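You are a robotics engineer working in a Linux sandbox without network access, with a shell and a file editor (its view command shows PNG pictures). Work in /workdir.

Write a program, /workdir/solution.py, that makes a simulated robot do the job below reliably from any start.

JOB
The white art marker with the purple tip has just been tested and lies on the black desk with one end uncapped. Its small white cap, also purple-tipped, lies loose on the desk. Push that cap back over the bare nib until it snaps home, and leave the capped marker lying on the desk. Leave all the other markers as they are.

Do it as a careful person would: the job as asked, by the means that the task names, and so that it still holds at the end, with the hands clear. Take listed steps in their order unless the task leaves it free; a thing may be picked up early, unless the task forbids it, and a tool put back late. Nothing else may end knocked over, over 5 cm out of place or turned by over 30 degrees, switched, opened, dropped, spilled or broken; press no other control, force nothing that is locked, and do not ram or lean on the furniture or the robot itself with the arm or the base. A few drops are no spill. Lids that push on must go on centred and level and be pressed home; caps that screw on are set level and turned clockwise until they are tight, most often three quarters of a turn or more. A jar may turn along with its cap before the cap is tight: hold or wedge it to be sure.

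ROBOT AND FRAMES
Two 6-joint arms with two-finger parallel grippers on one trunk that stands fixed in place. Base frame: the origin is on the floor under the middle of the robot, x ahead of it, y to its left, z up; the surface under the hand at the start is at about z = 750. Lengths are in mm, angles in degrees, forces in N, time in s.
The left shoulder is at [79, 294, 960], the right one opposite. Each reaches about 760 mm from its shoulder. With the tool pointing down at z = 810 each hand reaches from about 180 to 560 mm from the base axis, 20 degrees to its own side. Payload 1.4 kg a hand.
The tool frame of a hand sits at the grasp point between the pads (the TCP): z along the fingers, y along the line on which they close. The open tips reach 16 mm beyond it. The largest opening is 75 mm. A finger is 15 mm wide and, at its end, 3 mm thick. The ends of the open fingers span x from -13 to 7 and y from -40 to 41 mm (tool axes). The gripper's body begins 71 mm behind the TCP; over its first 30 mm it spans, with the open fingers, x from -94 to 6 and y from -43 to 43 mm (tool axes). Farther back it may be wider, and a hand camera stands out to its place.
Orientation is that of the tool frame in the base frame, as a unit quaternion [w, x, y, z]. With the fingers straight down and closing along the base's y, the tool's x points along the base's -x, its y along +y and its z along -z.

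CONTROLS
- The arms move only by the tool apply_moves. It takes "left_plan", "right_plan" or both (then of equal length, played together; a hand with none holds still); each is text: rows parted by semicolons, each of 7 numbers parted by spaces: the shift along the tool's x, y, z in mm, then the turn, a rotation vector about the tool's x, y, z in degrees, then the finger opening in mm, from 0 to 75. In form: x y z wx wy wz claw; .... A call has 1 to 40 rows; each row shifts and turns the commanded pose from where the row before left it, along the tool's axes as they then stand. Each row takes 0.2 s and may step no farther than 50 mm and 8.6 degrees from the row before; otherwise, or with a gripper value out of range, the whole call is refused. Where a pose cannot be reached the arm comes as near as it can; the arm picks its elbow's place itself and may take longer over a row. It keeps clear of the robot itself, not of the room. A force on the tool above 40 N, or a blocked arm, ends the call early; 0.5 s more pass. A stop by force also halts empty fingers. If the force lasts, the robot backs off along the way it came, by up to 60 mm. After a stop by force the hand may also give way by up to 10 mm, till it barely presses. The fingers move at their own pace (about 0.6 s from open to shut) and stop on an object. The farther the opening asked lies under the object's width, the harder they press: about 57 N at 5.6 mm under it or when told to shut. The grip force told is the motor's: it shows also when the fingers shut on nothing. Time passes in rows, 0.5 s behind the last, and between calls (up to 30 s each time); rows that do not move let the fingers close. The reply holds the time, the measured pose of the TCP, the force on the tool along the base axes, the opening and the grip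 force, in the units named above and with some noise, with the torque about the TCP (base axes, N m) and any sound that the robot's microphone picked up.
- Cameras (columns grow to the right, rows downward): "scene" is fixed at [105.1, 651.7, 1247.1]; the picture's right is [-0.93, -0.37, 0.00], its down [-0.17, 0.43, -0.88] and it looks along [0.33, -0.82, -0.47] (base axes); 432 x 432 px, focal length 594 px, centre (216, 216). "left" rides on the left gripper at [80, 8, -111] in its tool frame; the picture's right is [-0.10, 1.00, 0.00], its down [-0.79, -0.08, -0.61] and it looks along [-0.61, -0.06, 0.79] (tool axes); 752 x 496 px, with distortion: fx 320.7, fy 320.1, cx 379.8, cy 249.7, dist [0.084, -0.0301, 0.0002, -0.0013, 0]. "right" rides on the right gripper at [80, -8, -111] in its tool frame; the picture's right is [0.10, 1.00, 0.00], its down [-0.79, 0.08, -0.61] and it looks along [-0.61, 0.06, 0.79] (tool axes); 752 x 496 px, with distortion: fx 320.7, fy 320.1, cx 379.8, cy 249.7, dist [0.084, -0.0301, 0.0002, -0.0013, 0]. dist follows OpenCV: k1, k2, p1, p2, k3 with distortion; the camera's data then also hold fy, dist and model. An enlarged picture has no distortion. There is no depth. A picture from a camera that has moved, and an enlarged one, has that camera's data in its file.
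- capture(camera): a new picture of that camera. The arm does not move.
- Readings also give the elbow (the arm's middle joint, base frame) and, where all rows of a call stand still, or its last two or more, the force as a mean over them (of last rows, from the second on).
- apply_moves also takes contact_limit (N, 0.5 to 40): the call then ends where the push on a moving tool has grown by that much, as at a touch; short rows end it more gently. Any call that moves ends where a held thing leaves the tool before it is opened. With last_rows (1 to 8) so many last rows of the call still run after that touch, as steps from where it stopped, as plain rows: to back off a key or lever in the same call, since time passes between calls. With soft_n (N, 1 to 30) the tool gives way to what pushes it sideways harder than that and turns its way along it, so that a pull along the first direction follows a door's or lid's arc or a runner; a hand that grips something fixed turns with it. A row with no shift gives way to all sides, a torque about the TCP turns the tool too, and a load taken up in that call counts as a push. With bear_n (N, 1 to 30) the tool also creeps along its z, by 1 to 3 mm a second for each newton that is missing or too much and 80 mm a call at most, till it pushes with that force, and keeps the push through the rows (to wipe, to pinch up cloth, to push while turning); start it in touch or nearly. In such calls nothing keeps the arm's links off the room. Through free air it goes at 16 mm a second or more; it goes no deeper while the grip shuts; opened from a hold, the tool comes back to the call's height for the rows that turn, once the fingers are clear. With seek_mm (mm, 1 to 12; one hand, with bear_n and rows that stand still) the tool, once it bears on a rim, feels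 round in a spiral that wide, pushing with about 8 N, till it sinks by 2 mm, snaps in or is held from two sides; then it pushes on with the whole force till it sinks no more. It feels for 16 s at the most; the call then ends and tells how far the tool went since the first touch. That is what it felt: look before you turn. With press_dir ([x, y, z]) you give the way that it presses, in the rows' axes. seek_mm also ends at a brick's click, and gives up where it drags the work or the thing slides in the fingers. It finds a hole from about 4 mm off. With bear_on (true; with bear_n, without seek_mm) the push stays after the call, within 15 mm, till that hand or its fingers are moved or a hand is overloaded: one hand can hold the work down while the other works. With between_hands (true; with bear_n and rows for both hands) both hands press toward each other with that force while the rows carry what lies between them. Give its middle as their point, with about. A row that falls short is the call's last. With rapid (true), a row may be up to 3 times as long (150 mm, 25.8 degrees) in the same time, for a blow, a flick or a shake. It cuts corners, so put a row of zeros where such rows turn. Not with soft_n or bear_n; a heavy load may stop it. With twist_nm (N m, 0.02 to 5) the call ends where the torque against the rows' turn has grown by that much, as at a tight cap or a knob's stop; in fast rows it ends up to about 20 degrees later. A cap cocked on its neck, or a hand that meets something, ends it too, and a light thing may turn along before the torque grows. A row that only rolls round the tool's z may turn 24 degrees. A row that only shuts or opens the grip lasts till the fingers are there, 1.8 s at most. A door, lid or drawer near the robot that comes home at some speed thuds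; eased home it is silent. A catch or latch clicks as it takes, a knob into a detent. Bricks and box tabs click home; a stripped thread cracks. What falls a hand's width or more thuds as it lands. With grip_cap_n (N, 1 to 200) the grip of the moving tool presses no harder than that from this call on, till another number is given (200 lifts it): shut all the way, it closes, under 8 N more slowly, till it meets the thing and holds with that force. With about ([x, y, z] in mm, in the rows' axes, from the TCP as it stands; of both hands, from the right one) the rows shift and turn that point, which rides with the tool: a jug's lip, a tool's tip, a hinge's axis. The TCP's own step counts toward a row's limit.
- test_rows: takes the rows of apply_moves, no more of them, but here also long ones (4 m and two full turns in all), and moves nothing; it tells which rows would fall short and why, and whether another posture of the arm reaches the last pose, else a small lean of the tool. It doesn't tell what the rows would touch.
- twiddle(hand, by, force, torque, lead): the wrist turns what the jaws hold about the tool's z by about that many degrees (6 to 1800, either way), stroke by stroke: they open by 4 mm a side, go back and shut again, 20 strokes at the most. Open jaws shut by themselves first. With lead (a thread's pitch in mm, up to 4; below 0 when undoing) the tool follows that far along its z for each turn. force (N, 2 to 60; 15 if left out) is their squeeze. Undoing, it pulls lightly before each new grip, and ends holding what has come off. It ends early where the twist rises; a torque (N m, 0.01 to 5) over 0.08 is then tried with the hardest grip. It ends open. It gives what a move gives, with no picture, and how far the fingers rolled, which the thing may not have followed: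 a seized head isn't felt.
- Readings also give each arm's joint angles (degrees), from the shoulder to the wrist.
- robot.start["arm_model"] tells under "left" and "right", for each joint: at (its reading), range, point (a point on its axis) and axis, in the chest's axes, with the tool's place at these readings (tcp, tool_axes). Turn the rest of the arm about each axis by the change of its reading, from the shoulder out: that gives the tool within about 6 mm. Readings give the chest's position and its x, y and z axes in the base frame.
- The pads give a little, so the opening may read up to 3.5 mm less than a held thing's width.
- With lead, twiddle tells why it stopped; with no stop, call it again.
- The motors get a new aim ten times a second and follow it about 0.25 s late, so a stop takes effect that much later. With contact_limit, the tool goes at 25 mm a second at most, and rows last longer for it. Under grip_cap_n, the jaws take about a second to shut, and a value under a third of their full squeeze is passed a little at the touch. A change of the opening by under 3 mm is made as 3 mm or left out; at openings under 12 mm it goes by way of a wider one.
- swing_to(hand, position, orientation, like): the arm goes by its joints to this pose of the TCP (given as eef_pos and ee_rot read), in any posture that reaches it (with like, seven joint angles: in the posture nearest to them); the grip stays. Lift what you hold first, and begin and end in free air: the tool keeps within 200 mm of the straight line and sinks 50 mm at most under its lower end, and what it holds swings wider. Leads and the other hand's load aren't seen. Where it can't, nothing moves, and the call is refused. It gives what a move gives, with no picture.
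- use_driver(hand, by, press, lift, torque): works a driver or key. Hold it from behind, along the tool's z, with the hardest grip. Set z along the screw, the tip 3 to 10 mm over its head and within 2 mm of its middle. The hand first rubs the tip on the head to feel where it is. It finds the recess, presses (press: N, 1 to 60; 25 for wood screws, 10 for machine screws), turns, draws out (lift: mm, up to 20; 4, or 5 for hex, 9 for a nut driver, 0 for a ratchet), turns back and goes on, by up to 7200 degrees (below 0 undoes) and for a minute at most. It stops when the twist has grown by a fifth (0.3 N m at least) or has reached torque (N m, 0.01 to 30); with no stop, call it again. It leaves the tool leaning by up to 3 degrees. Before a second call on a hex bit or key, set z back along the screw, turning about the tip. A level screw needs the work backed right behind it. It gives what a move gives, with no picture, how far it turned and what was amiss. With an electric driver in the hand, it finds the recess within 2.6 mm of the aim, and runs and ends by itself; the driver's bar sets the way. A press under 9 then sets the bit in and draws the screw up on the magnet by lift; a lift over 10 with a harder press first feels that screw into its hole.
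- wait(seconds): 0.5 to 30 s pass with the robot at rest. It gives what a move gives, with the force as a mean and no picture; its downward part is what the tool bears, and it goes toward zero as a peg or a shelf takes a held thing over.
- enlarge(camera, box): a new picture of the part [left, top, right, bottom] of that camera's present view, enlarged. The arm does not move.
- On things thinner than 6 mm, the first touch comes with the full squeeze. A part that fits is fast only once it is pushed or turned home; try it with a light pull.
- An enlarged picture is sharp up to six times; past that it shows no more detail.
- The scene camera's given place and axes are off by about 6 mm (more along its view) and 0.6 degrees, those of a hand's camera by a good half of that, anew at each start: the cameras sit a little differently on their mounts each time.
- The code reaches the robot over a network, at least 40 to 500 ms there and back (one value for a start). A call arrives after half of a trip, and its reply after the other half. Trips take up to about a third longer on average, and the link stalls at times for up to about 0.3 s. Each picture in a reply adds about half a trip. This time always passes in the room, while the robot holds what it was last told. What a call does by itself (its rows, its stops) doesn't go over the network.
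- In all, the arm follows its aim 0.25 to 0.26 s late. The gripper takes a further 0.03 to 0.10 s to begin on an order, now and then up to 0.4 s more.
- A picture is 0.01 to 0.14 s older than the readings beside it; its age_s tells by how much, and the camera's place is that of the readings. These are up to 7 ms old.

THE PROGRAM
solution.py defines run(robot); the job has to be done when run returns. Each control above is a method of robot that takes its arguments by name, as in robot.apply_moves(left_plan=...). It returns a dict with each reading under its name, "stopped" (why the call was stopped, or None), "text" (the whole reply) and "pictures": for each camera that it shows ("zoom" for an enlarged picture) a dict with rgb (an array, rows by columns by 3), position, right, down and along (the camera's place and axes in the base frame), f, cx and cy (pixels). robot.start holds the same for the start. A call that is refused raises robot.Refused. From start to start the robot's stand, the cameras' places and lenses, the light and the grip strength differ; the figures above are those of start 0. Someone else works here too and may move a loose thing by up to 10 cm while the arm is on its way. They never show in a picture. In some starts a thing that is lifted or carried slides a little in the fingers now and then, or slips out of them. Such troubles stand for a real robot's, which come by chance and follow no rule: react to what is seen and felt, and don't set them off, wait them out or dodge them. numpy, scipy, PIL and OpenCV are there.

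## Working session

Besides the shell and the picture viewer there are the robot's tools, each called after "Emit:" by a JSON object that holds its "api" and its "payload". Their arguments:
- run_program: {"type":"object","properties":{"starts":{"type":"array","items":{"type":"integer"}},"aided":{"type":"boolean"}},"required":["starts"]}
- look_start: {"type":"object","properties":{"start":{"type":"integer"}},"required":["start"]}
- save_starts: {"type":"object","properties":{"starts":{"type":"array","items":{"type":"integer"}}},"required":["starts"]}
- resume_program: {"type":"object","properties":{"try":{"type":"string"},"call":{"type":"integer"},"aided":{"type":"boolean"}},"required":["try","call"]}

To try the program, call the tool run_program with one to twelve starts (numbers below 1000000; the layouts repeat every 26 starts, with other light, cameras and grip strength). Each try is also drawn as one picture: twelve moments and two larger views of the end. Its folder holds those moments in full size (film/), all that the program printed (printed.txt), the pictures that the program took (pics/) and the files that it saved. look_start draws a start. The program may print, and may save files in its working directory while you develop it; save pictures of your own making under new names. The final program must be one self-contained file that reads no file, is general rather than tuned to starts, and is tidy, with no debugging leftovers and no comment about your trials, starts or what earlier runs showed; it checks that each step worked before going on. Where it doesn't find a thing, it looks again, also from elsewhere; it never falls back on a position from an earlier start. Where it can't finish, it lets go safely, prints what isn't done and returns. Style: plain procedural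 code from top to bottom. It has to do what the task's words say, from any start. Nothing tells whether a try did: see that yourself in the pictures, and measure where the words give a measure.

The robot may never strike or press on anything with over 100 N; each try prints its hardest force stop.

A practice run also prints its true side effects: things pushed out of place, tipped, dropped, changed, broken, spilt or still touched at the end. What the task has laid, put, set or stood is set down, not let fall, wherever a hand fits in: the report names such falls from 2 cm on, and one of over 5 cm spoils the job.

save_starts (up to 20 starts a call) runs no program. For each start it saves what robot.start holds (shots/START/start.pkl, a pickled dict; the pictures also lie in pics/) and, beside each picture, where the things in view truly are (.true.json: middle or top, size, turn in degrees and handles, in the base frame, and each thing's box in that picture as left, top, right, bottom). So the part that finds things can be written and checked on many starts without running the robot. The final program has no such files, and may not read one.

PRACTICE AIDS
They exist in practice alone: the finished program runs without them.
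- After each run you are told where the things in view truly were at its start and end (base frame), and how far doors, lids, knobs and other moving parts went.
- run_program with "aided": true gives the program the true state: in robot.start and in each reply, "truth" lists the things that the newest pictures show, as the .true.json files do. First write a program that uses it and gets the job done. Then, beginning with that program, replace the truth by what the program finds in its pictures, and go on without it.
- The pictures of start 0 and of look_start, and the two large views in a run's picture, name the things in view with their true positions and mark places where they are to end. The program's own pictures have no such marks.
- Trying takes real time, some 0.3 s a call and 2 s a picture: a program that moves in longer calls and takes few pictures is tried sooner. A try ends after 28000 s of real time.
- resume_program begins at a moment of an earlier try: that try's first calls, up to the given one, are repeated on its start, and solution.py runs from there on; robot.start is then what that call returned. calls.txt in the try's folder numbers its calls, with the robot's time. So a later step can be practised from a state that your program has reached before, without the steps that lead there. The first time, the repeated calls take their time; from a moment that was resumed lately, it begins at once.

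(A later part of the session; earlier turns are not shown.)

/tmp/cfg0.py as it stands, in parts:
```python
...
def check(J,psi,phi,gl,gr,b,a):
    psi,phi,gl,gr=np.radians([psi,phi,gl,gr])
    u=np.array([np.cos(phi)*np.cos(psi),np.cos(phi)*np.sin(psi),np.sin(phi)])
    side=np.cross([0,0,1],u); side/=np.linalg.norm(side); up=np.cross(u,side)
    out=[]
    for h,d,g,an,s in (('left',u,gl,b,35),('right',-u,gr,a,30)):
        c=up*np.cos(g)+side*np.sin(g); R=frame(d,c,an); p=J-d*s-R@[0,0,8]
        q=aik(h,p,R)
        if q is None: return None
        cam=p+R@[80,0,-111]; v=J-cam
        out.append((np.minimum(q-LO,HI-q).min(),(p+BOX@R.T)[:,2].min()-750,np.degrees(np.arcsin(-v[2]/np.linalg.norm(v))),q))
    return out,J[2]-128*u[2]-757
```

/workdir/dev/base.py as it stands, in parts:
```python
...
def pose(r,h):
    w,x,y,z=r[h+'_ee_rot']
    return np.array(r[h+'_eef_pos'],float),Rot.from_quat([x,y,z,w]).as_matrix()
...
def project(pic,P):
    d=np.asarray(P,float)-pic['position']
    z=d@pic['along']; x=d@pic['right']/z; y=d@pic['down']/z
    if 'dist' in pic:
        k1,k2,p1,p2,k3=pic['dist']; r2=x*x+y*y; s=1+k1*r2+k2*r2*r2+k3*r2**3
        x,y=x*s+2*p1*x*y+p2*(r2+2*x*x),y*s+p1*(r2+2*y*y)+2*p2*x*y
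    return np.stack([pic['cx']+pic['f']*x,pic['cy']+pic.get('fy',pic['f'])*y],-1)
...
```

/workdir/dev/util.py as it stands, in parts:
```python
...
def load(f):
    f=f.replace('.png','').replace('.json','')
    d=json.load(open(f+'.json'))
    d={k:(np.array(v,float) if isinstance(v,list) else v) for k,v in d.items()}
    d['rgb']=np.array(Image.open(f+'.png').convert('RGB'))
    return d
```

View /tmp/a.png

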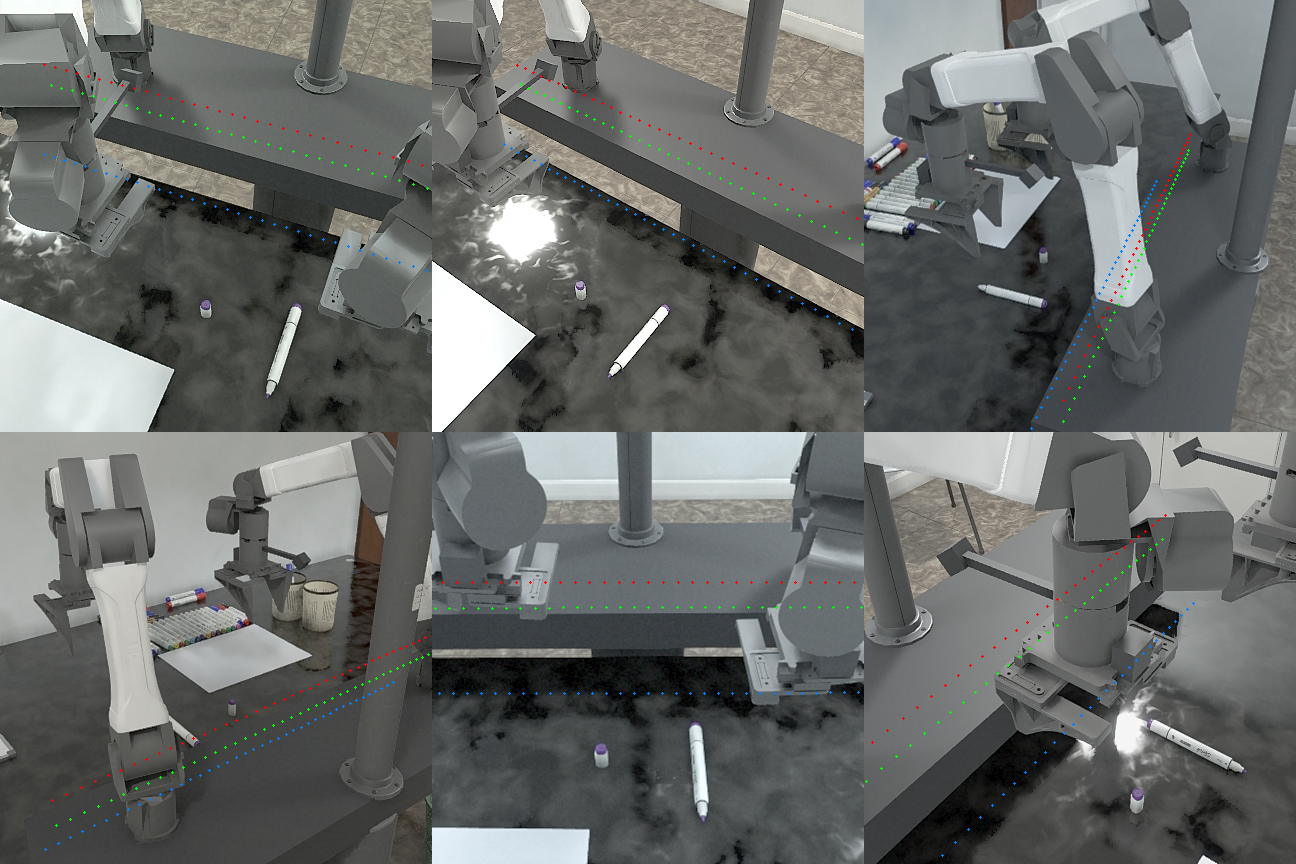

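```bash
cd /workdir; cat > dev/p1_head.py <<'E'
"""Push the loose cap back on the purple-tipped art marker and leave the marker on the desk.

The left hand holds the marker and the right hand the cap, each with the working end toward
its own camera. The two cameras then watch the joint from two sides and steer the parts into
line. Lengths are in mm, angles in degrees, forces in N.
"""
import cv2
import numpy as np
from scipy.ndimage import gaussian_filter1d, map_coordinates
from scipy.spatial.transform import Rotation

UP = np.array([0.0, 0.0, 1.0])
DESK_Z = 750.0
REST_Z = DESK_Z + 7.0           # axis height of a lying marker or cap

# The parts are round bodies. A pose is (point, axis): the point is the nib's tip or the middle
# of the cap's mouth, the axis points out of that end, and s runs from there into the body.
# sides: s and radius at both ends of a stretch, its colour, the number of samples on it.
# rims: s, radius, colour, the way it faces along the axis, whether the body ends there.
WHITE, PURPLE = 0, 1
SEAT = 22.0                     # s on the marker where the mouth of a closed cap sits
MARKER = dict(
    name="marker", length=143.0,
    sides=[(2.0, 1.1, 5.0, 1.55, PURPLE, 2), (7.5, 3.4, 10.5, 3.7, WHITE, 3),
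           (14.0, 5.1, 19.5, 5.1, WHITE, 5), (26.0, 7.3, 108.0, 7.3, WHITE, 24),
           (115.0, 7.3, 134.0, 7.3, WHITE, 5), (138.5, 6.7, 141.5, 6.1, PURPLE, 2)],
    rims=[(0.2, 0.3, PURPLE, 1, True), (23.4, 7.3, WHITE, 1, False),
          (110.7, 7.3, WHITE, -1, False), (137.0, 7.2, WHITE, -1, False),
          (143.0, 5.6, PURPLE, -1, True)])
CAP = dict(
    name="cap", length=31.0,
    sides=[(1.0, 7.3, 24.0, 7.3, WHITE, 16), (26.5, 6.7, 29.5, 6.1, PURPLE, 3)],
    rims=[(0.0, 7.2, WHITE, 1, True), (25.0, 7.2, WHITE, -1, False),
          (31.0, 5.6, PURPLE, -1, True)])
RIM_ANGLES = np.radians(np.linspace(-54, 54, 7))


# ---------------------------------------------------------------- geometry

def unit(v):
    return v / np.linalg.norm(v, axis=-1, keepdims=True)


def turn(axis, degrees):
    return Rotation.from_rotvec(np.radians(degrees) * np.asarray(axis, float)).as_matrix()


def heading(azimuth, pitch=0.0):
    azimuth, pitch = np.radians(azimuth), np.radians(pitch)
    return np.array([np.cos(pitch) * np.cos(azimuth), np.cos(pitch) * np.sin(azimuth), np.sin(pitch)])


def angle_between(a, b):
    return np.degrees(np.arccos(np.clip(a @ b, -1, 1)))


E
cat > dev/p2_vision.py <<'E'
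# ---------------------------------------------------------------- pictures

def project(pic, points):
    d = points - pic["position"]
    depth = np.maximum(d @ pic["along"], 1.0)
    x, y = d @ pic["right"] / depth, d @ pic["down"] / depth
    if pic.get("dist") is not None:
        k1, k2, p1, p2, k3 = pic["dist"]
        r2 = np.minimum(x * x + y * y, 2.5)
        gain = 1 + k1 * r2 + k2 * r2 ** 2 + k3 * r2 ** 3
        x, y = (x * gain + 2 * p1 * x * y + p2 * (r2 + 2 * x * x),
                y * gain + p1 * (r2 + 2 * y * y) + 2 * p2 * x * y)
    return np.stack([pic["cx"] + pic["f"] * x, pic["cy"] + pic.get("fy", pic["f"]) * y], -1)


def sight_line(pic, pixel):
    x = (pixel[0] - pic["cx"]) / pic["f"]
    y = (pixel[1] - pic["cy"]) / pic.get("fy", pic["f"])
    if pic.get("dist") is not None:
        x, y = cv2.undistortPoints(np.array([[[x, y]]]), np.eye(3), np.array(pic["dist"], float))[0, 0]
    return unit(pic["along"] + x * pic["right"] + y * pic["down"])


def prepare(pic):
    """Add the two layers that the parts are found in: brightness and purpleness."""
    rgb = cv2.GaussianBlur(pic["rgb"].astype(np.float32), (0, 0), 0.7)
    coarse = rgb[::4, ::4].reshape(-1, 3) + 5
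    rgb /= np.clip(np.median(coarse / coarse[:, 1:2], axis=0), 0.75, 1.33).astype(np.float32)
    red, green, blue = cv2.split(rgb)
    purple = np.minimum(blue - green, 2.2 * (red - green)) / (blue + green + 30)
    purple[red > 1.15 * blue + 8] = 0
    return dict(pic, layers=np.stack([green, np.maximum(purple, 0)]))


def sample(pic, points, colour):
    """The value of each point in its layer; nan outside the picture."""
    pixels = project(pic, points) - 0.5
    values = np.empty(pixels.shape[:-1])
    colour = np.broadcast_to(colour, values.shape)
    for layer in (WHITE, PURPLE):
        chosen = colour == layer
        values[chosen] = map_coordinates(pic["layers"][layer], pixels[chosen].T[::-1], order=1, cval=np.nan)
    return values


def contrast(inner, outer, colour):
    return np.where(colour == WHITE, (inner - outer) / (inner + outer + 20), 0.7 * (inner - outer))


def outline(body, point, axis, eye):
    """Edge points of a body as seen from eye, their outward normals, colours, s and radii.

    point and axis may be stacks of poses."""
    point, axis = np.asarray(point)[..., None, :], np.asarray(axis)[..., None, :]
    eye_along = np.sum((eye - point) * axis, -1)
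    radial = eye - point - eye_along[..., None] * axis
    toward = unit(radial)
    across = np.cross(axis, toward)

    s, r, slope, colour, side = np.array(
        [(s0 + (s1 - s0) * t, r0 + (r1 - r0) * t, (r1 - r0) / (s1 - s0), c, side)
         for s0, r0, s1, r1, c, n in body["sides"] for t in np.linspace(0, 1, n) for side in (-1, 1)]).T
    cos = np.clip((r - slope * (s + eye_along)) / np.linalg.norm(radial, axis=-1), -0.95, 0.95)
    spoke = cos[..., None] * toward + (side * np.sqrt(1 - cos ** 2))[..., None] * across
    side_points = point - s[:, None] * axis + r[:, None] * spoke
    side_normals = unit(spoke + slope[:, None] * axis)

    rim_s, rim_r, rim_colour, facing, ends, theta = np.array(
        [(*rim, a) for rim in body["rims"] for a in (RIM_ANGLES if rim[1] > 1 else [0, 0])], float).T
    theta = theta + np.pi * (ends * facing * (eye_along + rim_s) > 0)
    spoke = np.cos(theta)[..., None] * toward + np.sin(theta)[..., None] * across
    rim_points = point - rim_s[:, None] * axis + rim_r[:, None] * spoke
    rim_normals = unit(np.cross(np.cross(axis, spoke), rim_points - eye))
    rim_normals *= np.sign(facing * np.sum(rim_normals * axis, -1))[..., None]

    return (np.concatenate([side_points, rim_points], -2), np.concatenate([side_normals, rim_normals], -2),
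            np.r_[colour, rim_colour].astype(int), np.r_[s, rim_s], np.r_[r, 0 * rim_r])


def likeness(pic, body, points, axes):
    """A rough score, up to 1, for each of many poses."""
    edge, normal, colour, _, _ = outline(body, points, axes, pic["position"])
    inner, outer = sample(pic, edge - 1.8 * normal, colour), sample(pic, edge + 1.8 * normal, colour)
    votes = np.nan_to_num(np.tanh(contrast(inner, outer, colour) / 0.2))
    return 0.75 * votes[..., colour == WHITE].mean(-1) + 0.25 * votes[..., colour == PURPLE].mean(-1)


def find_edges(pic, edge, normal, colour, reach, blur):
    """How far along its normal each edge point really lies, and whether an edge shows there."""
    step = blur / 2
    count = int(reach / step) + 4
    offsets = np.arange(-count, count + 1) * step
    values = sample(pic, edge[:, None] + offsets[:, None] * normal[:, None], colour[:, None])
    in_view = ~np.isnan(values).any(1)
    values = np.nan_to_num(values)
    fall = -gaussian_filter1d(values, 2, axis=1, order=1, mode="nearest")
    best = 4 + np.argmax((fall * np.exp(-0.5 * (offsets / reach) ** 2))[:, 4:-4], axis=1)
    rows = np.arange(len(edge))
    before, peak, after = (fall[rows, best + k] for k in (-1, 0, 1))
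    shift = np.clip(0.5 * (after - before) / np.maximum(2 * peak - before - after, 1e-6), -1, 1)
    strength = contrast(values[rows, best - 4], values[rows, best + 4], colour)
    return offsets[best] + step * shift, in_view & (strength > 0.055), in_view


def fit(pic, body, point, axis, depth_sd=15.0, tilt_sd=6.0):
    """Lay the body's outline on the edges in the picture, starting from a near pose.

    The distance and the tilt along the line of sight are drawn toward their first values."""
    eye = pic["position"]
    middle = point - axis * body["length"] / 2
    first_middle, first_axis = middle, axis
    view = unit(middle - eye)
    pixel = (middle - eye) @ pic["along"] / pic["f"]
    swell = 0.0
    for reach in (4.0, 3.0, 2.2, 1.5, 1.2, 0.9, 0.9):
        blur = max(0.7 * pixel, 0.12 * reach)
        edge, normal, colour, s, radius = outline(body, middle + axis * body["length"] / 2, axis, eye)
        wide = (radius > 7).astype(float)
        edge = edge + swell * wide[:, None] * normal
        offset, seen, in_view = find_edges(pic, edge, normal, colour, max(reach, 2 * pixel), blur)
        sideways = unit(np.cross(axis, view))
        inward = np.cross(sideways, axis)
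        moment = np.cross(edge - middle, normal)
        jacobian = np.c_[normal, moment @ sideways, moment @ inward, wide]
        prior = np.zeros((6, 6))
        prior[:3, :3] = np.eye(3) / 30 + np.outer(view, view) / depth_sd
        prior[3, 3], prior[4, 4], prior[5, 5] = 1 / np.radians(tilt_sd), 1 / np.radians(30), 1 / 0.06
        back = np.cross(axis, first_axis)
        pull = prior @ np.r_[first_middle - middle, back @ sideways, back @ inward, -swell]
        change = np.zeros(6)
        for scale in (reach, reach / 2, reach / 3, reach / 4):
            weight = seen / (1 + ((offset - jacobian @ change) / scale) ** 2) / 0.6
            change = np.linalg.lstsq(np.r_[jacobian * weight[:, None], prior],
                                     np.r_[offset * weight, pull], rcond=None)[0]
        middle = middle + change[:3]
        axis = Rotation.from_rotvec(change[3] * sideways + change[4] * inward).apply(axis)
        swell += change[5]
    held = seen & (np.abs(offset - jacobian @ change) < max(0.5, 0.7 * pixel))
    return dict(point=middle + axis * body["length"] / 2, axis=axis, eye=eye, support=held.mean(),
                in_view=in_view.mean(), held=held, s=s, colour=colour)


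def search(pic, body, point, axis, spread, twist=8.0, **priors):
    """Fit a body that lies within spread mm and twist degrees of a pose, across the view."""
    middle = point - axis * body["length"] / 2
    view = unit(middle - pic["position"])
    sideways = unit(np.cross(axis, view))
    steps = np.arange(-spread, spread + 0.1, 2.0)
    shifts = np.array([a * sideways + b * np.cross(sideways, view) for a in steps for b in steps])
    turns = np.linspace(-twist, twist, 1 + 2 * int(np.ceil(twist * body["length"] / 330)))
    axes = np.repeat([turn(view, a) @ axis for a in turns], len(shifts), 0)
    points = middle + np.tile(shifts, (len(turns), 1)) + axes * body["length"] / 2
    scores = np.concatenate([likeness(pic, body, points[i:i + 1000], axes[i:i + 1000])
                             for i in range(0, len(points), 1000)])
    fits = []
    for _ in range(3):
        best = np.argmax(scores)
        fits.append(fit(pic, body, points[best], axes[best], **priors))
        scores[np.linalg.norm(points - points[best], axis=1) < 3.5] = -1
    return max(fits, key=lambda found: found["support"])


def runs_on(pic, cap):
    """Whether a white barrel goes on from this cap's mouth, or that place is out of view."""
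    s = np.array([5.0, 10.0, 15.0, -12.0, -16.0, -20.0, -24.0])[:, None]
    sideways = unit(np.cross(cap["axis"], cap["point"] - pic["position"]))
    line = cap["point"] - s * cap["axis"]
    middle, one, other = (sample(pic, line + k * sideways, WHITE) for k in (0, -10, 10))
    if np.isnan(middle).any():
        return True
    stands_out = np.nan_to_num(contrast(middle, np.fmax(one, other), WHITE))
    return np.median(stands_out[3:]) > max(0.08, 0.6 * np.median(stands_out[:3]))


def find_on_desk(pic):
    """The markers and loose caps with a purple end that a picture shows on the desk, best first."""
    finds = {"marker": [], "cap": []}
    eye = pic["position"]
    _, _, stats, centres = cv2.connectedComponentsWithStats((pic["layers"][PURPLE] > 0.13).astype(np.uint8))
    for area, centre in zip(stats[1:, cv2.CC_STAT_AREA], centres[1:] + 0.5):
        ray = sight_line(pic, centre)
        if ray[2] > -0.2:
            continue
        distance = (REST_Z - eye[2]) / ray[2]
        spot = eye + distance * ray
        size = area * (distance * (ray @ pic["along"]) / pic["f"]) ** 2
        if not (22 < size < 520 and 150 < spot[0] < 610 and -330 < spot[1] < 420):
            continue

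        lying = {}
        for body, step in ((MARKER, 1.5), (CAP, 8.0)):
            flat = np.array([heading(a) for a in np.arange(0, 360, step)])
            scales = (0.88, 0.94, 1.0, 1.06, 1.12)
            axes = np.tile(flat, (len(scales), 1))
            points = np.repeat([eye + k * distance * ray for k in scales], len(flat), 0)
            points = points + axes * (body["length"] - 3)
            best = np.argmax(likeness(pic, body, points, axes))
            lying[body["name"]] = fit(pic, body, points[best], axes[best], tilt_sd=4.0)
        if lying["marker"]["support"] > 0.5:
            finds["marker"].append(lying["marker"])
            continue
        top = eye + ray * (DESK_Z + CAP["length"] - 2 - eye[2]) / ray[2]
        standing = search(pic, CAP, top - (CAP["length"] - 2) * UP, -UP, 2.0, tilt_sd=3.0)
        caps = [cap for cap, slope in ((standing, -1), (lying["cap"], 0))
                if cap["support"] > 0.45 and abs(cap["axis"][2] - slope) < 0.25 and not runs_on(pic, cap)]
        if caps:
            finds["cap"].append(max(caps, key=lambda cap: cap["support"]))
    return {name: sorted(found, key=lambda f: -f["support"]) for name, found in finds.items()}


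E
cat > dev/draw.py <<'E'
def overlay(pic, items, scale=1):
    im = pic["rgb"].copy()
    if scale != 1: im = cv2.resize(im, None, fx=scale, fy=scale, interpolation=cv2.INTER_CUBIC)
    for body, f in items:
        X = outline(body, f["point"], f["axis"], pic["position"])[0]
        for uv, ok in zip(project(pic, X) * scale, f["held"]):
            cv2.circle(im, (int(np.clip(uv[0],-999,9999)), int(np.clip(uv[1],-999,9999))), 2, (0, 255, 0) if ok else (255, 0, 0), -1)
    return im
E
cat > /tmp/t.py <<'E'
import sys,pickle,json,time; sys.path.insert(0,'dev')
exec(open('dev/p1_head.py').read()+open('dev/p2_vision.py').read()+open('dev/draw.py').read())
np.set_printoptions(precision=1,suppress=True,linewidth=200)
for s in range(26):
    d=pickle.load(open(f'shots/{s}/start.pkl','rb'))
    T={t['name']:np.array(t['centre']) for t in json.load(open(f'shots/{s}/pics/000_scene.true.json'))['things']}
    line=f'{s:2d}'
    for h in ('left','right'):
        t=time.time(); pic=prepare(d['pictures'][h]); F=find_on_desk(pic)
        line+=f' | {h[0]} {time.time()-t:.1f}s'
        for m in F['marker']: line+=f" M {m['support']:.2f} {m['point']-T['purple-tipped art marker']-[67,0,0]} {np.degrees(m['axis'][1:])}"
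        for m in F['cap']: line+=f" C {m['support']:.2f} {m['point']-T['fine end cap']+[0,0,15]} {angle_between(m['axis'],-UP):.0f}"
    print(line)
E
python3 /tmp/t.py
```

```text
 0 | l 0.1s M 0.90 [-2.1 -0.7 -1.6] [-2.9 -3.6] C 1.00 [-7.5  8.1  8. ] 0 | r 0.1s M 0.89 [-5.8 38.4 24.1] [ 4.5 -0.4] C 0.78 [ 3.1 37.3  6.1] 2
 1 | l 0.1s M 0.89 [-9.5  7.3 -2.3] [-0.7 -5.2] C 0.93 [-11.3  14.9  10.9] 3 | r 0.1s M 0.91 [-20.4  13.1  12.2] [ 6.9 -1. ] C 0.93 [-10.6   4.5  10.5] 1
 2 | l 0.0s | r 0.1s M 0.87 [12.6  7.6 24. ] [-1.6 -0.8] C 0.64 [ 9.5 18.9  5.5] 1
 3 | l 0.2s M 0.91 [-10.3  -5.6  -2.6] [-4.7 -3.5] C 0.98 [-19.1   5.3   8.4] 1 C 0.66 [ 299.7 -277.8    5.9] 93 | r 0.1s M 0.87 [11.7  2.2  0. ] [ 1.7 -2.8] C 0.86 [11.5  4.2  1.7] 3
 4 | l 0.1s M 0.87 [-7.5 14.3 -4.6] [ 0.8 -6.3] C 0.90 [-7.  20.2 12.7] 2 | r 0.1s M 0.88 [-16.2  -1.3   1.7] [ 5.5 -4.4] C 0.76 [-7.2 -3.6  5.7] 2
 5 | l 0.1s M 0.88 [  5.3 -12.9   6.8] [-4.5 -0.2] C 0.64 [-0.1 -7.4  6.1] 3 | r 0.1s M 0.92 [ 5.8  3.1 -3.7] [ 3.9 -0.4] C 0.49 [ -2.8 -25.9  25.8] 90
 6 | l 0.1s M 0.88 [-0.3 10.1 -2.1] [ 0.4 -5.3] C 0.86 [ 2.  13.8  5.6] 3 | r 0.1s M 0.88 [11.3  5.2  7.6] [-1.7 -1.4] C 0.51 [-10.1  -7.   25.8] 90
 7 | l 0.1s M 0.87 [ -1.1 -10.9   9.6] [-2.  -2.4] C 0.71 [-5.6  5.9 31.1] 90 | r 0.1s M 0.87 [-5.2  2.1 -1.6] [ 3.3 -4.7] C 0.85 [-1.6  1.9  3. ] 1
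 8 | l 0.1s M 0.84 [-1.1 -2.7 -9.2] [-2.6 -1.7] C 0.92 [-7.1  7.5  4.5] 1 | r 0.1s M 0.91 [-6.2 29.  13.8] [ 2.1 -1.6] C 0.47 [-20.6   9.3  29.1] 90
 9 | l 0.1s M 0.88 [ 0.9 -2.6  8.9] [-1.1 -3.3] C 0.83 [ 4.9 -3.6  8.8] 1 | r 0.1s M 0.80 [  0.7 -12.   -8.9] [-0.9 -3.9] C 0.86 [ -4.2 -11.    6.8] 3
10 | l 0.1s M 0.87 [  7.  -12.1  20.1] [ 0.5 -2.5] | r 0.1s M 0.90 [-4.7 14.9 11.3] [ 2.7 -2.3] C 0.93 [-4.6 11.8 11.6] 2
11 | l 0.1s M 0.91 [  5.6 -11.7   8.7] [-1.1 -2.4] C 0.59 [ 4.2 -1.1 29.8] 89 | r 0.1s M 0.93 [14.2  6.3  5.3] [ 1.  -1.6]
12 | l 0.1s M 0.87 [-0.5 -1.7  2.2] [-3.4 -1.8] C 0.86 [-7.3  7.9  8.8] 1 | r 0.1s M 0.91 [7.5 4.7 0.2] [ 1.  -0.4]
13 | l 0.1s M 0.88 [-12.    7.6  -0.9] [-3.6 -3.5] C 0.86 [-17.9  17.2   4.5] 2 | r 0.1s M 0.88 [-4.9 -3.1 -0.6] [ 2.7 -2.9] C 0.83 [ 0.1 -4.   2.7] 3
14 | l 0.1s M 0.91 [ -6.9 -10.1   4.3] [-1.2 -3.3] C 0.69 [ -4.2 -17.1   3.9] 1 | r 0.1s C 0.71 [-20.6  -6.4  17.5] 4
15 | l 0.1s M 0.85 [-11.7  -5.7  11.6] [-2.7 -4.3] C 0.92 [-9.8 -3.1  8.7] 0 | r 0.1s M 0.84 [-2.6  3.3  2.5] [ 4.1 -2.2] C 0.76 [4.1 2.4 2.7] 4
16 | l 0.1s M 0.88 [ 8.5 -5.2  0.9] [ 3.4 -2.4] C 0.76 [11.8  6.6 28.9] 90 | r 0.1s M 0.88 [-5.5 24.5 28.2] [5.4 0.4] C 0.53 [-6.8  9.3 25.7] 91
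17 | l 0.1s M 0.80 [-7.2  5.  16.3] [-2.8 -2.2] C 0.81 [-8.9 10.4  7. ] 2 | r 0.1s M 0.82 [-15.7 -11.   16.3] [-0.1 -2.5] C 0.73 [-13.8  -3.9   9.3] 2
18 | l 0.1s M 0.89 [13.4 -2.5 -2.7] [ 0.6 -0.4] C 0.88 [15.4  3.9  6.8] 3 | r 0.1s M 0.89 [-1.6  7.6  2.1] [ 2.9 -1.2] C 0.51 [-12.9 -10.8  27.5] 90
19 | l 0.1s M 0.88 [  2.6 -26.3  15.8] [-2.9 -3.5] C 0.71 [  9.9 -29.9   5. ] 1 | r 0.1s M 0.83 [ 7.5 11.7 30.6] [ 4.7 -0.5] C 0.73 [21.9 17.9  5.1] 3
20 | l 0.1s M 0.89 [-14.7  -0.6  -2.4] [-0.6 -5.8] C 0.90 [-14.7   3.   12. ] 1 | r 0.1s M 0.87 [-19.   -4.3  -0.7] [ 4.7 -3.8]
21 | l 0.1s M 0.79 [ 2.4 -2.6 -0.1] [-0.3 -2. ] C 0.86 [2.7 2.3 7.8] 1 | r 0.1s M 0.66 [-3.1 18.6 30.2] [1.9 0.8] C 0.71 [ 9.6 25.9  4.2] 1
22 | l 0.1s M 0.91 [10.1 -8.7  1.4] [-1.2 -0.6] C 0.93 [ 8.5 -3.2  8.1] 1 | r 0.1s M 0.92 [-13.8   5.2  -0.4] [ 3.6 -3.2]
23 | l 0.2s C 0.93 [-37.4  33.3   8.6] 7 | r 0.1s M 0.88 [  1.7 -10.4  -5.8] [ 0.8 -3.8] C 0.49 [-14.1 -11.8   5.9] 90
24 | l 0.1s M 0.92 [ 6.5 -6.3  1.4] [-0.4 -2.2] C 0.86 [ 9.7 -7.   7.6] 1 | r 0.1s M 0.90 [ 2.4  7.5 -1.8] [ 4.  -1.3]
25 | l 0.1s M 0.90 [10.8 -6.2 10.9] [-1.1 -1.3] C 0.83 [13.7 -5.  10.1] 2 | r 0.1s M 0.77 [ -7.6 -27.6  -5.9] [-2.5 -2.8]
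```

```bash
cd /workdir; cat > /tmp/t.py <<'E'
import sys,pickle,json,time; sys.path.insert(0,'dev')
exec(open('dev/p1_head.py').read()+open('dev/p2_vision.py').read()+open('dev/draw.py').read())
from PIL import Image
T=[]
for s,h in ((5,'right'),(6,'right'),(7,'left'),(8,'right'),(11,'left'),(11,'right'),(12,'right'),(16,'left'),(20,'right'),(22,'right'),(24,'right'),(25,'right')):
    d=pickle.load(open(f'shots/{s}/start.pkl','rb'))
    b=[t for t in json.load(open(f'shots/{s}/pics/000_{h}.true.json'))['things'] if t['name']=='fine end cap'][0]['box']
    x,y=(b[0]+b[2])//2,max(30,(b[1]+b[3])//2); x=max(x,30)
    pic=prepare(d['pictures'][h])
    c=pic['rgb'][y-30:y+30,x-30:x+30]
    c=np.clip(c*2.,0,255).astype(np.uint8)
    T.append(cv2.resize(c,None,fx=4,fy=4,interpolation=cv2.INTER_CUBIC))
    print(s,h,pic['layers'][1][y-30:y+30,x-30:x+30].max())
Image.fromarray(np.vstack([np.hstack(T[:6]),np.hstack(T[6:])])).save('/tmp/a.png')
E
python3 /tmp/t.py
```

```text
5 right 0.3790943
6 right 0.37310132
7 left 0.35319853
8 right 0.37106603
11 left 0.3746611
11 right 0.37747315
12 right 0.3597999
16 left 0.34908444
20 right 0.3819056
22 right 0.3839351
24 right 0.3622888
25 right 0.33424246
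```

View /tmp/a.png

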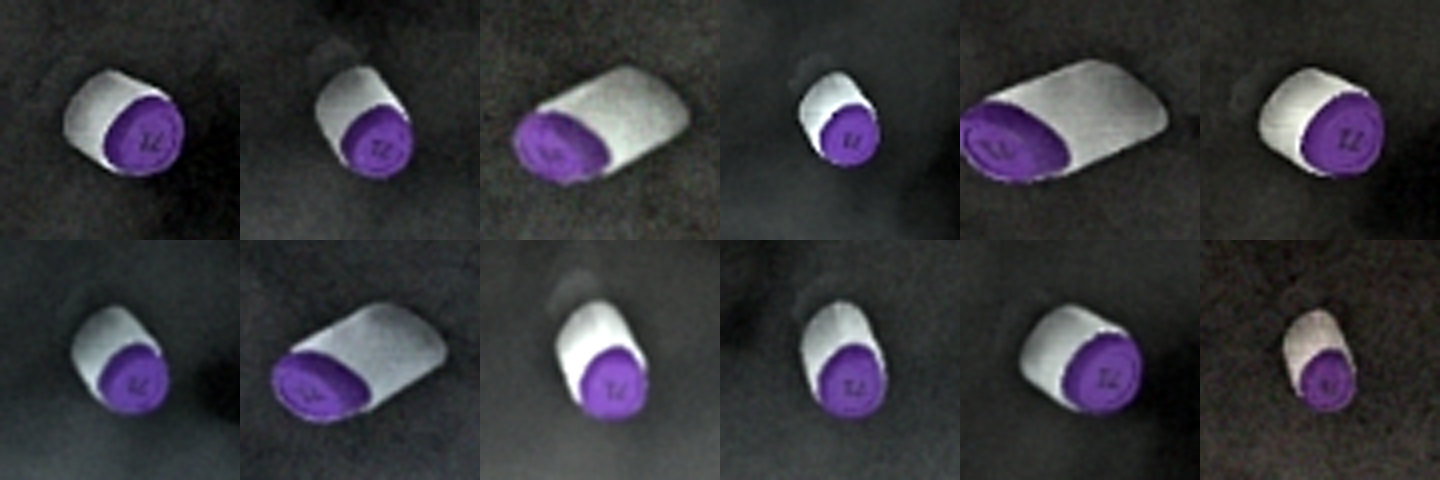

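```bash
cd /workdir; python3 - <<'E'
s=open('dev/p2_vision.py').read()
i=s.index('def runs_on')
s=s[:i]+'''def runs_on(pic, cap):
    """Whether a white barrel goes on from this cap's mouth, or that place is out of view."""
    view = unit(cap["point"] - pic["position"])
    sideways = unit(np.cross(cap["axis"], view))
    line = cap["point"] + np.array([-8, -4, 0, 3, 12, 16, 20, 24.0])[:, None] * np.cross(view, sideways)
    middle, one, other = (sample(pic, line + k * sideways, WHITE) for k in (0, -11, 11))
    if np.isnan(middle[:5]).any():
        return True
    beyond = np.nanmedian(middle[4:])
    return beyond > 0.65 * middle[:4].max() and beyond > 1.2 * np.nanmedian(np.fmin(one, other)[4:])


def fit_from_purple_end(pic, body, end, axes):
    """The best fit of a body whose purple end shows at a place, over the given axes."""
    eye = pic["position"]
    ends = np.repeat([eye + k * (end - eye) for k in (0.88, 0.94, 1.0, 1.06, 1.12)], len(axes), 0)
    axes = np.tile(axes, (5, 1))
    points = ends + axes * (body["length"] - 2.5)
    best = np.argmax(likeness(pic, body, points, axes))
    return fit(pic, body, points[best], axes[best], tilt_sd=4.0)


def find_on_desk(pic):
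    """The markers and loose caps with a purple end that a picture shows on the desk, best first."""
    finds = {"marker": [], "cap": []}
    eye = pic["position"]
    flat = np.array([heading(a) for a in np.arange(0, 360, 1.5)])
    upright = np.array([-UP] + [heading(a, p) for a in range(0, 360, 30) for p in (-86, -82)])
    _, _, stats, centres = cv2.connectedComponentsWithStats((pic["layers"][PURPLE] > 0.13).astype(np.uint8))
    for area, centre in zip(stats[1:, cv2.CC_STAT_AREA], centres[1:] + 0.5):
        ray = sight_line(pic, centre)
        if ray[2] > -0.2:
            continue
        spot = eye + ray * (REST_Z - eye[2]) / ray[2]
        size = area * ((spot - eye) @ pic["along"] / pic["f"]) ** 2
        if not (22 < size < 700 and 150 < spot[0] < 590 and -330 < spot[1] < 420):
            continue
        marker = fit_from_purple_end(pic, MARKER, spot, flat)
        if marker["support"] > 0.5:
            finds["marker"].append(marker)
            continue
        top = eye + ray * (DESK_Z + CAP["length"] - 2.5 - eye[2]) / ray[2]
        caps = [cap for cap, slope in ((fit_from_purple_end(pic, CAP, top, upright), -1),
                                       (fit_from_purple_end(pic, CAP, spot, flat[::5]), 0))
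                if cap["support"] > 0.45 and abs(cap["axis"][2] - slope) < 0.25 and not runs_on(pic, cap)]
        if caps:
            finds["cap"].append(max(caps, key=lambda cap: cap["support"]))
    return {name: sorted(found, key=lambda f: -f["support"]) for name, found in finds.items()}


'''
open('dev/p2_vision.py','w').write(s)
E
cat > dev/test_find.py <<'E'
import sys,pickle,json,time; sys.path.insert(0,'dev')
exec(open('dev/p1_head.py').read()+open('dev/p2_vision.py').read()+open('dev/draw.py').read())
np.set_printoptions(precision=0,suppress=True,linewidth=200)
for s in range(26):
    d=pickle.load(open(f'shots/{s}/start.pkl','rb'))
    T={t['name']:np.array(t['centre']) for t in json.load(open(f'shots/{s}/pics/000_scene.true.json'))['things']}
    line=f'{s:2d}'
    for h in ('left','right'):
        t=time.time(); pic=prepare(d['pictures'][h]); F=find_on_desk(pic)
        line+=f' | '
        for m in F['marker']: line+=f" M{m['support']:.2f}/{np.linalg.norm(m['point']-T['purple-tipped art marker']-[67,0,0]):.0f}"
        for m in F['cap']: line+=f" C{m['support']:.2f}/{np.linalg.norm(m['point']-T['fine end cap']+[0,0,15]):.0f}/{angle_between(m['axis'],-UP):.0f}"
    print(line)
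E
python3 dev/test_find.py
```

```text
 0 |  M0.90/3 C0.92/20/3 |  M0.89/46 C0.88/39/5
 1 |  M0.89/12 C0.98/28/3 |  M0.91/27 C0.98/21/4
 2 |  |  M0.87/28 C0.85/39/6
 3 |  M0.91/12 C0.93/29/3 |  M0.88/12 C0.83/15/4
 4 |  M0.87/17 C0.95/31/2 |  M0.88/16 C0.80/25/2
 5 |  M0.88/16 C0.86/22/7 |  M0.92/8 C0.86/24/5
 6 |  M0.88/10 C0.90/26/4 |  M0.91/15 C0.85/28/5
 7 |  M0.87/15 C0.90/25/6 |  M0.87/6 C0.85/4/1
 8 |  M0.84/10 C0.90/12/3 |  M0.91/33 C1.00/34/4
 9 |  M0.88/9 C0.95/26/4 |  M0.80/15 C0.92/21/2
10 |  M0.87/24 |  M0.90/19 C0.88/28/6
11 |  M0.91/16 C0.83/25/5 |  M0.93/17 C0.95/25/4
12 |  M0.87/3 C0.95/27/4 |  M0.91/9 C0.85/18/4
13 |  M0.88/14 C0.81/38/6 |  M0.88/6 C0.88/14/2
14 |  M0.91/13 C0.85/25/6 |  C0.92/40/3
15 |  M0.85/18 C0.95/26/2 |  M0.84/5 C0.83/18/5
16 |  M0.88/10 C0.86/26/6 |  M0.88/38 C0.88/40/6
17 |  M0.81/7 C0.90/33/2 |  M0.80/26 C0.88/44/2
18 |  M0.89/14 C0.93/18/4 |  M0.89/8 C0.98/21/3
19 |  M0.88/31 C0.90/39/9 |  M0.88/33 C0.83/35/8
20 |  M0.89/15 C0.93/30/3 |  M0.87/20 C0.85/25/1
21 |  M0.79/4 C0.86/19/5 |  M0.67/36 C0.75/30/6
22 |  M0.91/13 C0.88/18/6 |  M0.92/15 C0.85/19/1
23 |  C0.85/55/7 |  M0.88/12 C0.83/9/2
24 |  M0.92/9 C0.97/23/6 |  M0.90/8 C0.98/16/3
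25 |  M0.90/17 C0.98/25/4 |  M0.89/28 C0.97/24/4
```

```bash
cd /workdir; cat /tmp/cfg0.py | sed 's/(p+BOX@R.T)\[:,2\].min()-750/clear(p+BOX@R.T)/' > /tmp/cfg2.py; cat >> /tmp/cfg2.py <<'E'
def clear(P): return min(P[:,2].min()-750, np.maximum(P[:,0]-182,np.maximum(P[:,2]-895,845-P[:,2])).min())
rng=np.random.default_rng(0)
def score(v,b,a):
    x,y,z,psi,phi,gl,sep=v
    o=check(np.array([x,y,z]),psi,phi,gl,gl+sep,b,a)
    if o is None: return -999,None
    (L,R),rear=o
    return min(L[0],R[0],25)-2*max(0,28-min(L[2],R[2]))-2*max(0,28-min(L[1],R[1]))-2*max(0,16-rear)-.35*(z-790),o
lo=np.array([280,-20,780,-180,-10,-90,70]);hi=np.array([390,230,900,-40,60,90,95])
for b,a in ((90,22),(90,30),(90,40),(90,58),(90,70),(75,25),(75,58)):
  for sg in (1,-1):
    best=(-1e9,None,None)
    for k in range(3500):
        v=rng.uniform(lo,hi) if k<1500 else np.clip(np.abs(best[1])*np.r_[np.sign(best[1][:6]),1]+rng.normal(size=7)*(hi-lo)*.03,lo,hi)
        v[6]*=sg
        s,o=score(v,b,a)
        if s>best[0]: best=(s,v,o)
    s,v,((L,R),rear)=best
    print(b,a,'%.0f'%s,np.round(v),'L',np.round(L[:3]),np.round(L[3]),'R',np.round(R[:3]),np.round(R[3]))
E
python3 /tmp/cfg2.py
```

```text
90 22 -0 [ 325.   17.  863. -131.   44.   -3.   93.] L [30. 78. 67.] [21. 46. 91. 58. 48. 65.] R [26. 28. 28.] [ 45.   0. 144. -10.  65. -92.]
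90 22 19 [369. 206. 808. -80.  16.  18. -84.] L [29. 81. 72.] [ -6.  35. 108.  54.  74.  89.] R [26. 28. 28.] [ 44.  54. 104. -41.  59.  92.]
90 30 9 [ 382.  166.  825. -151.   24.  -10.   80.] L [22. 85. 80.] [ 5. 50. 79. 66. 68. 34.] R [22. 30. 30.] [ 61.  37. 121. -38.  88. -96.]
90 30 19 [343. 191. 806. -78.  15.  21. -87.] L [25. 77. 69.] [ -4.  32. 114.  53.  73.  93.] R [25. 29. 28.] [ 47.  49. 116. -48.  67.  93.]
90 40 9 [ 373.  100.  823. -158.   23.  -10.   78.] L [22. 86. 80.] [15. 53. 73. 66. 68. 37.] R [21. 30. 29.] [ 55.  30. 137. -44.  81. -97.]
90 40 18 [379. 163. 804. -81.  14.  25. -89.] L [23. 72. 65.] [ 2. 42. 97. 63. 73. 95.] R [23. 37. 29.] [ 45.  47. 120. -49.  77.  95.]
90 58 16 [ 388.   98.  811. -180.   17.  -26.   86.] L [25. 71. 65.] [16. 57. 68. 63. 61. 17.] R [24. 29. 32.] [ 56.  34. 131. -41.  85. -94.]
90 58 17 [296. 229. 808. -47.  15.  49. -75.] L [23. 33. 43.] [-20.  40. 120.  64.  64.  95.] R [24. 31. 64.] [55. 51. 77. 25. 77. 94.]
90 70 20 [ 363.  230.  804. -180.   13.  -35.   92.] L [28. 59. 56.] [-4. 50. 86. 60. 56. -5.] R [25. 29. 31.] [ 64.  48. 103. -25.  81. -93.]
90 70 15 [379. 230. 816. -65.  20.  26. -83.] L [25. 69. 66.] [-13.  38. 107.  59.  67.  93.] R [25. 41. 30.] [ 58.  46.  98. -15. 107.  93.]
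75 25 2 [ 387.  139.  820. -137.   22.   -5.   75.] L [13. 61. 73.] [ 4. 59. 70. 75. 61. 41.] R [12. 36. 28.] [  54.   38.  130.  -49.   76. -106.]
75 25 18 [296. 177. 810. -64.  17.  34. -78.] L [25. 32. 55.] [-13.  33. 131.  47.  54.  93.] R [25. 32. 45.] [ 45.  46. 109. -19.  50.  93.]
75 58 2 [378.  86. 788. -83.   2. -39.  73.] L [ 1. 30. 51.] [ 26.  22. 158. -42.  95. 117.] R [ 1. 30. 55.] [ 31.  67.  59.  72.  50. 117.]
75 58 18 [389. 175. 795. -76.  10.  13. -76.] L [20. 59. 76.] [ -5.  34. 116.  39.  64.  98.] R [20. 34. 28.] [ 50.  48. 118. -48.  94.  98.]
```

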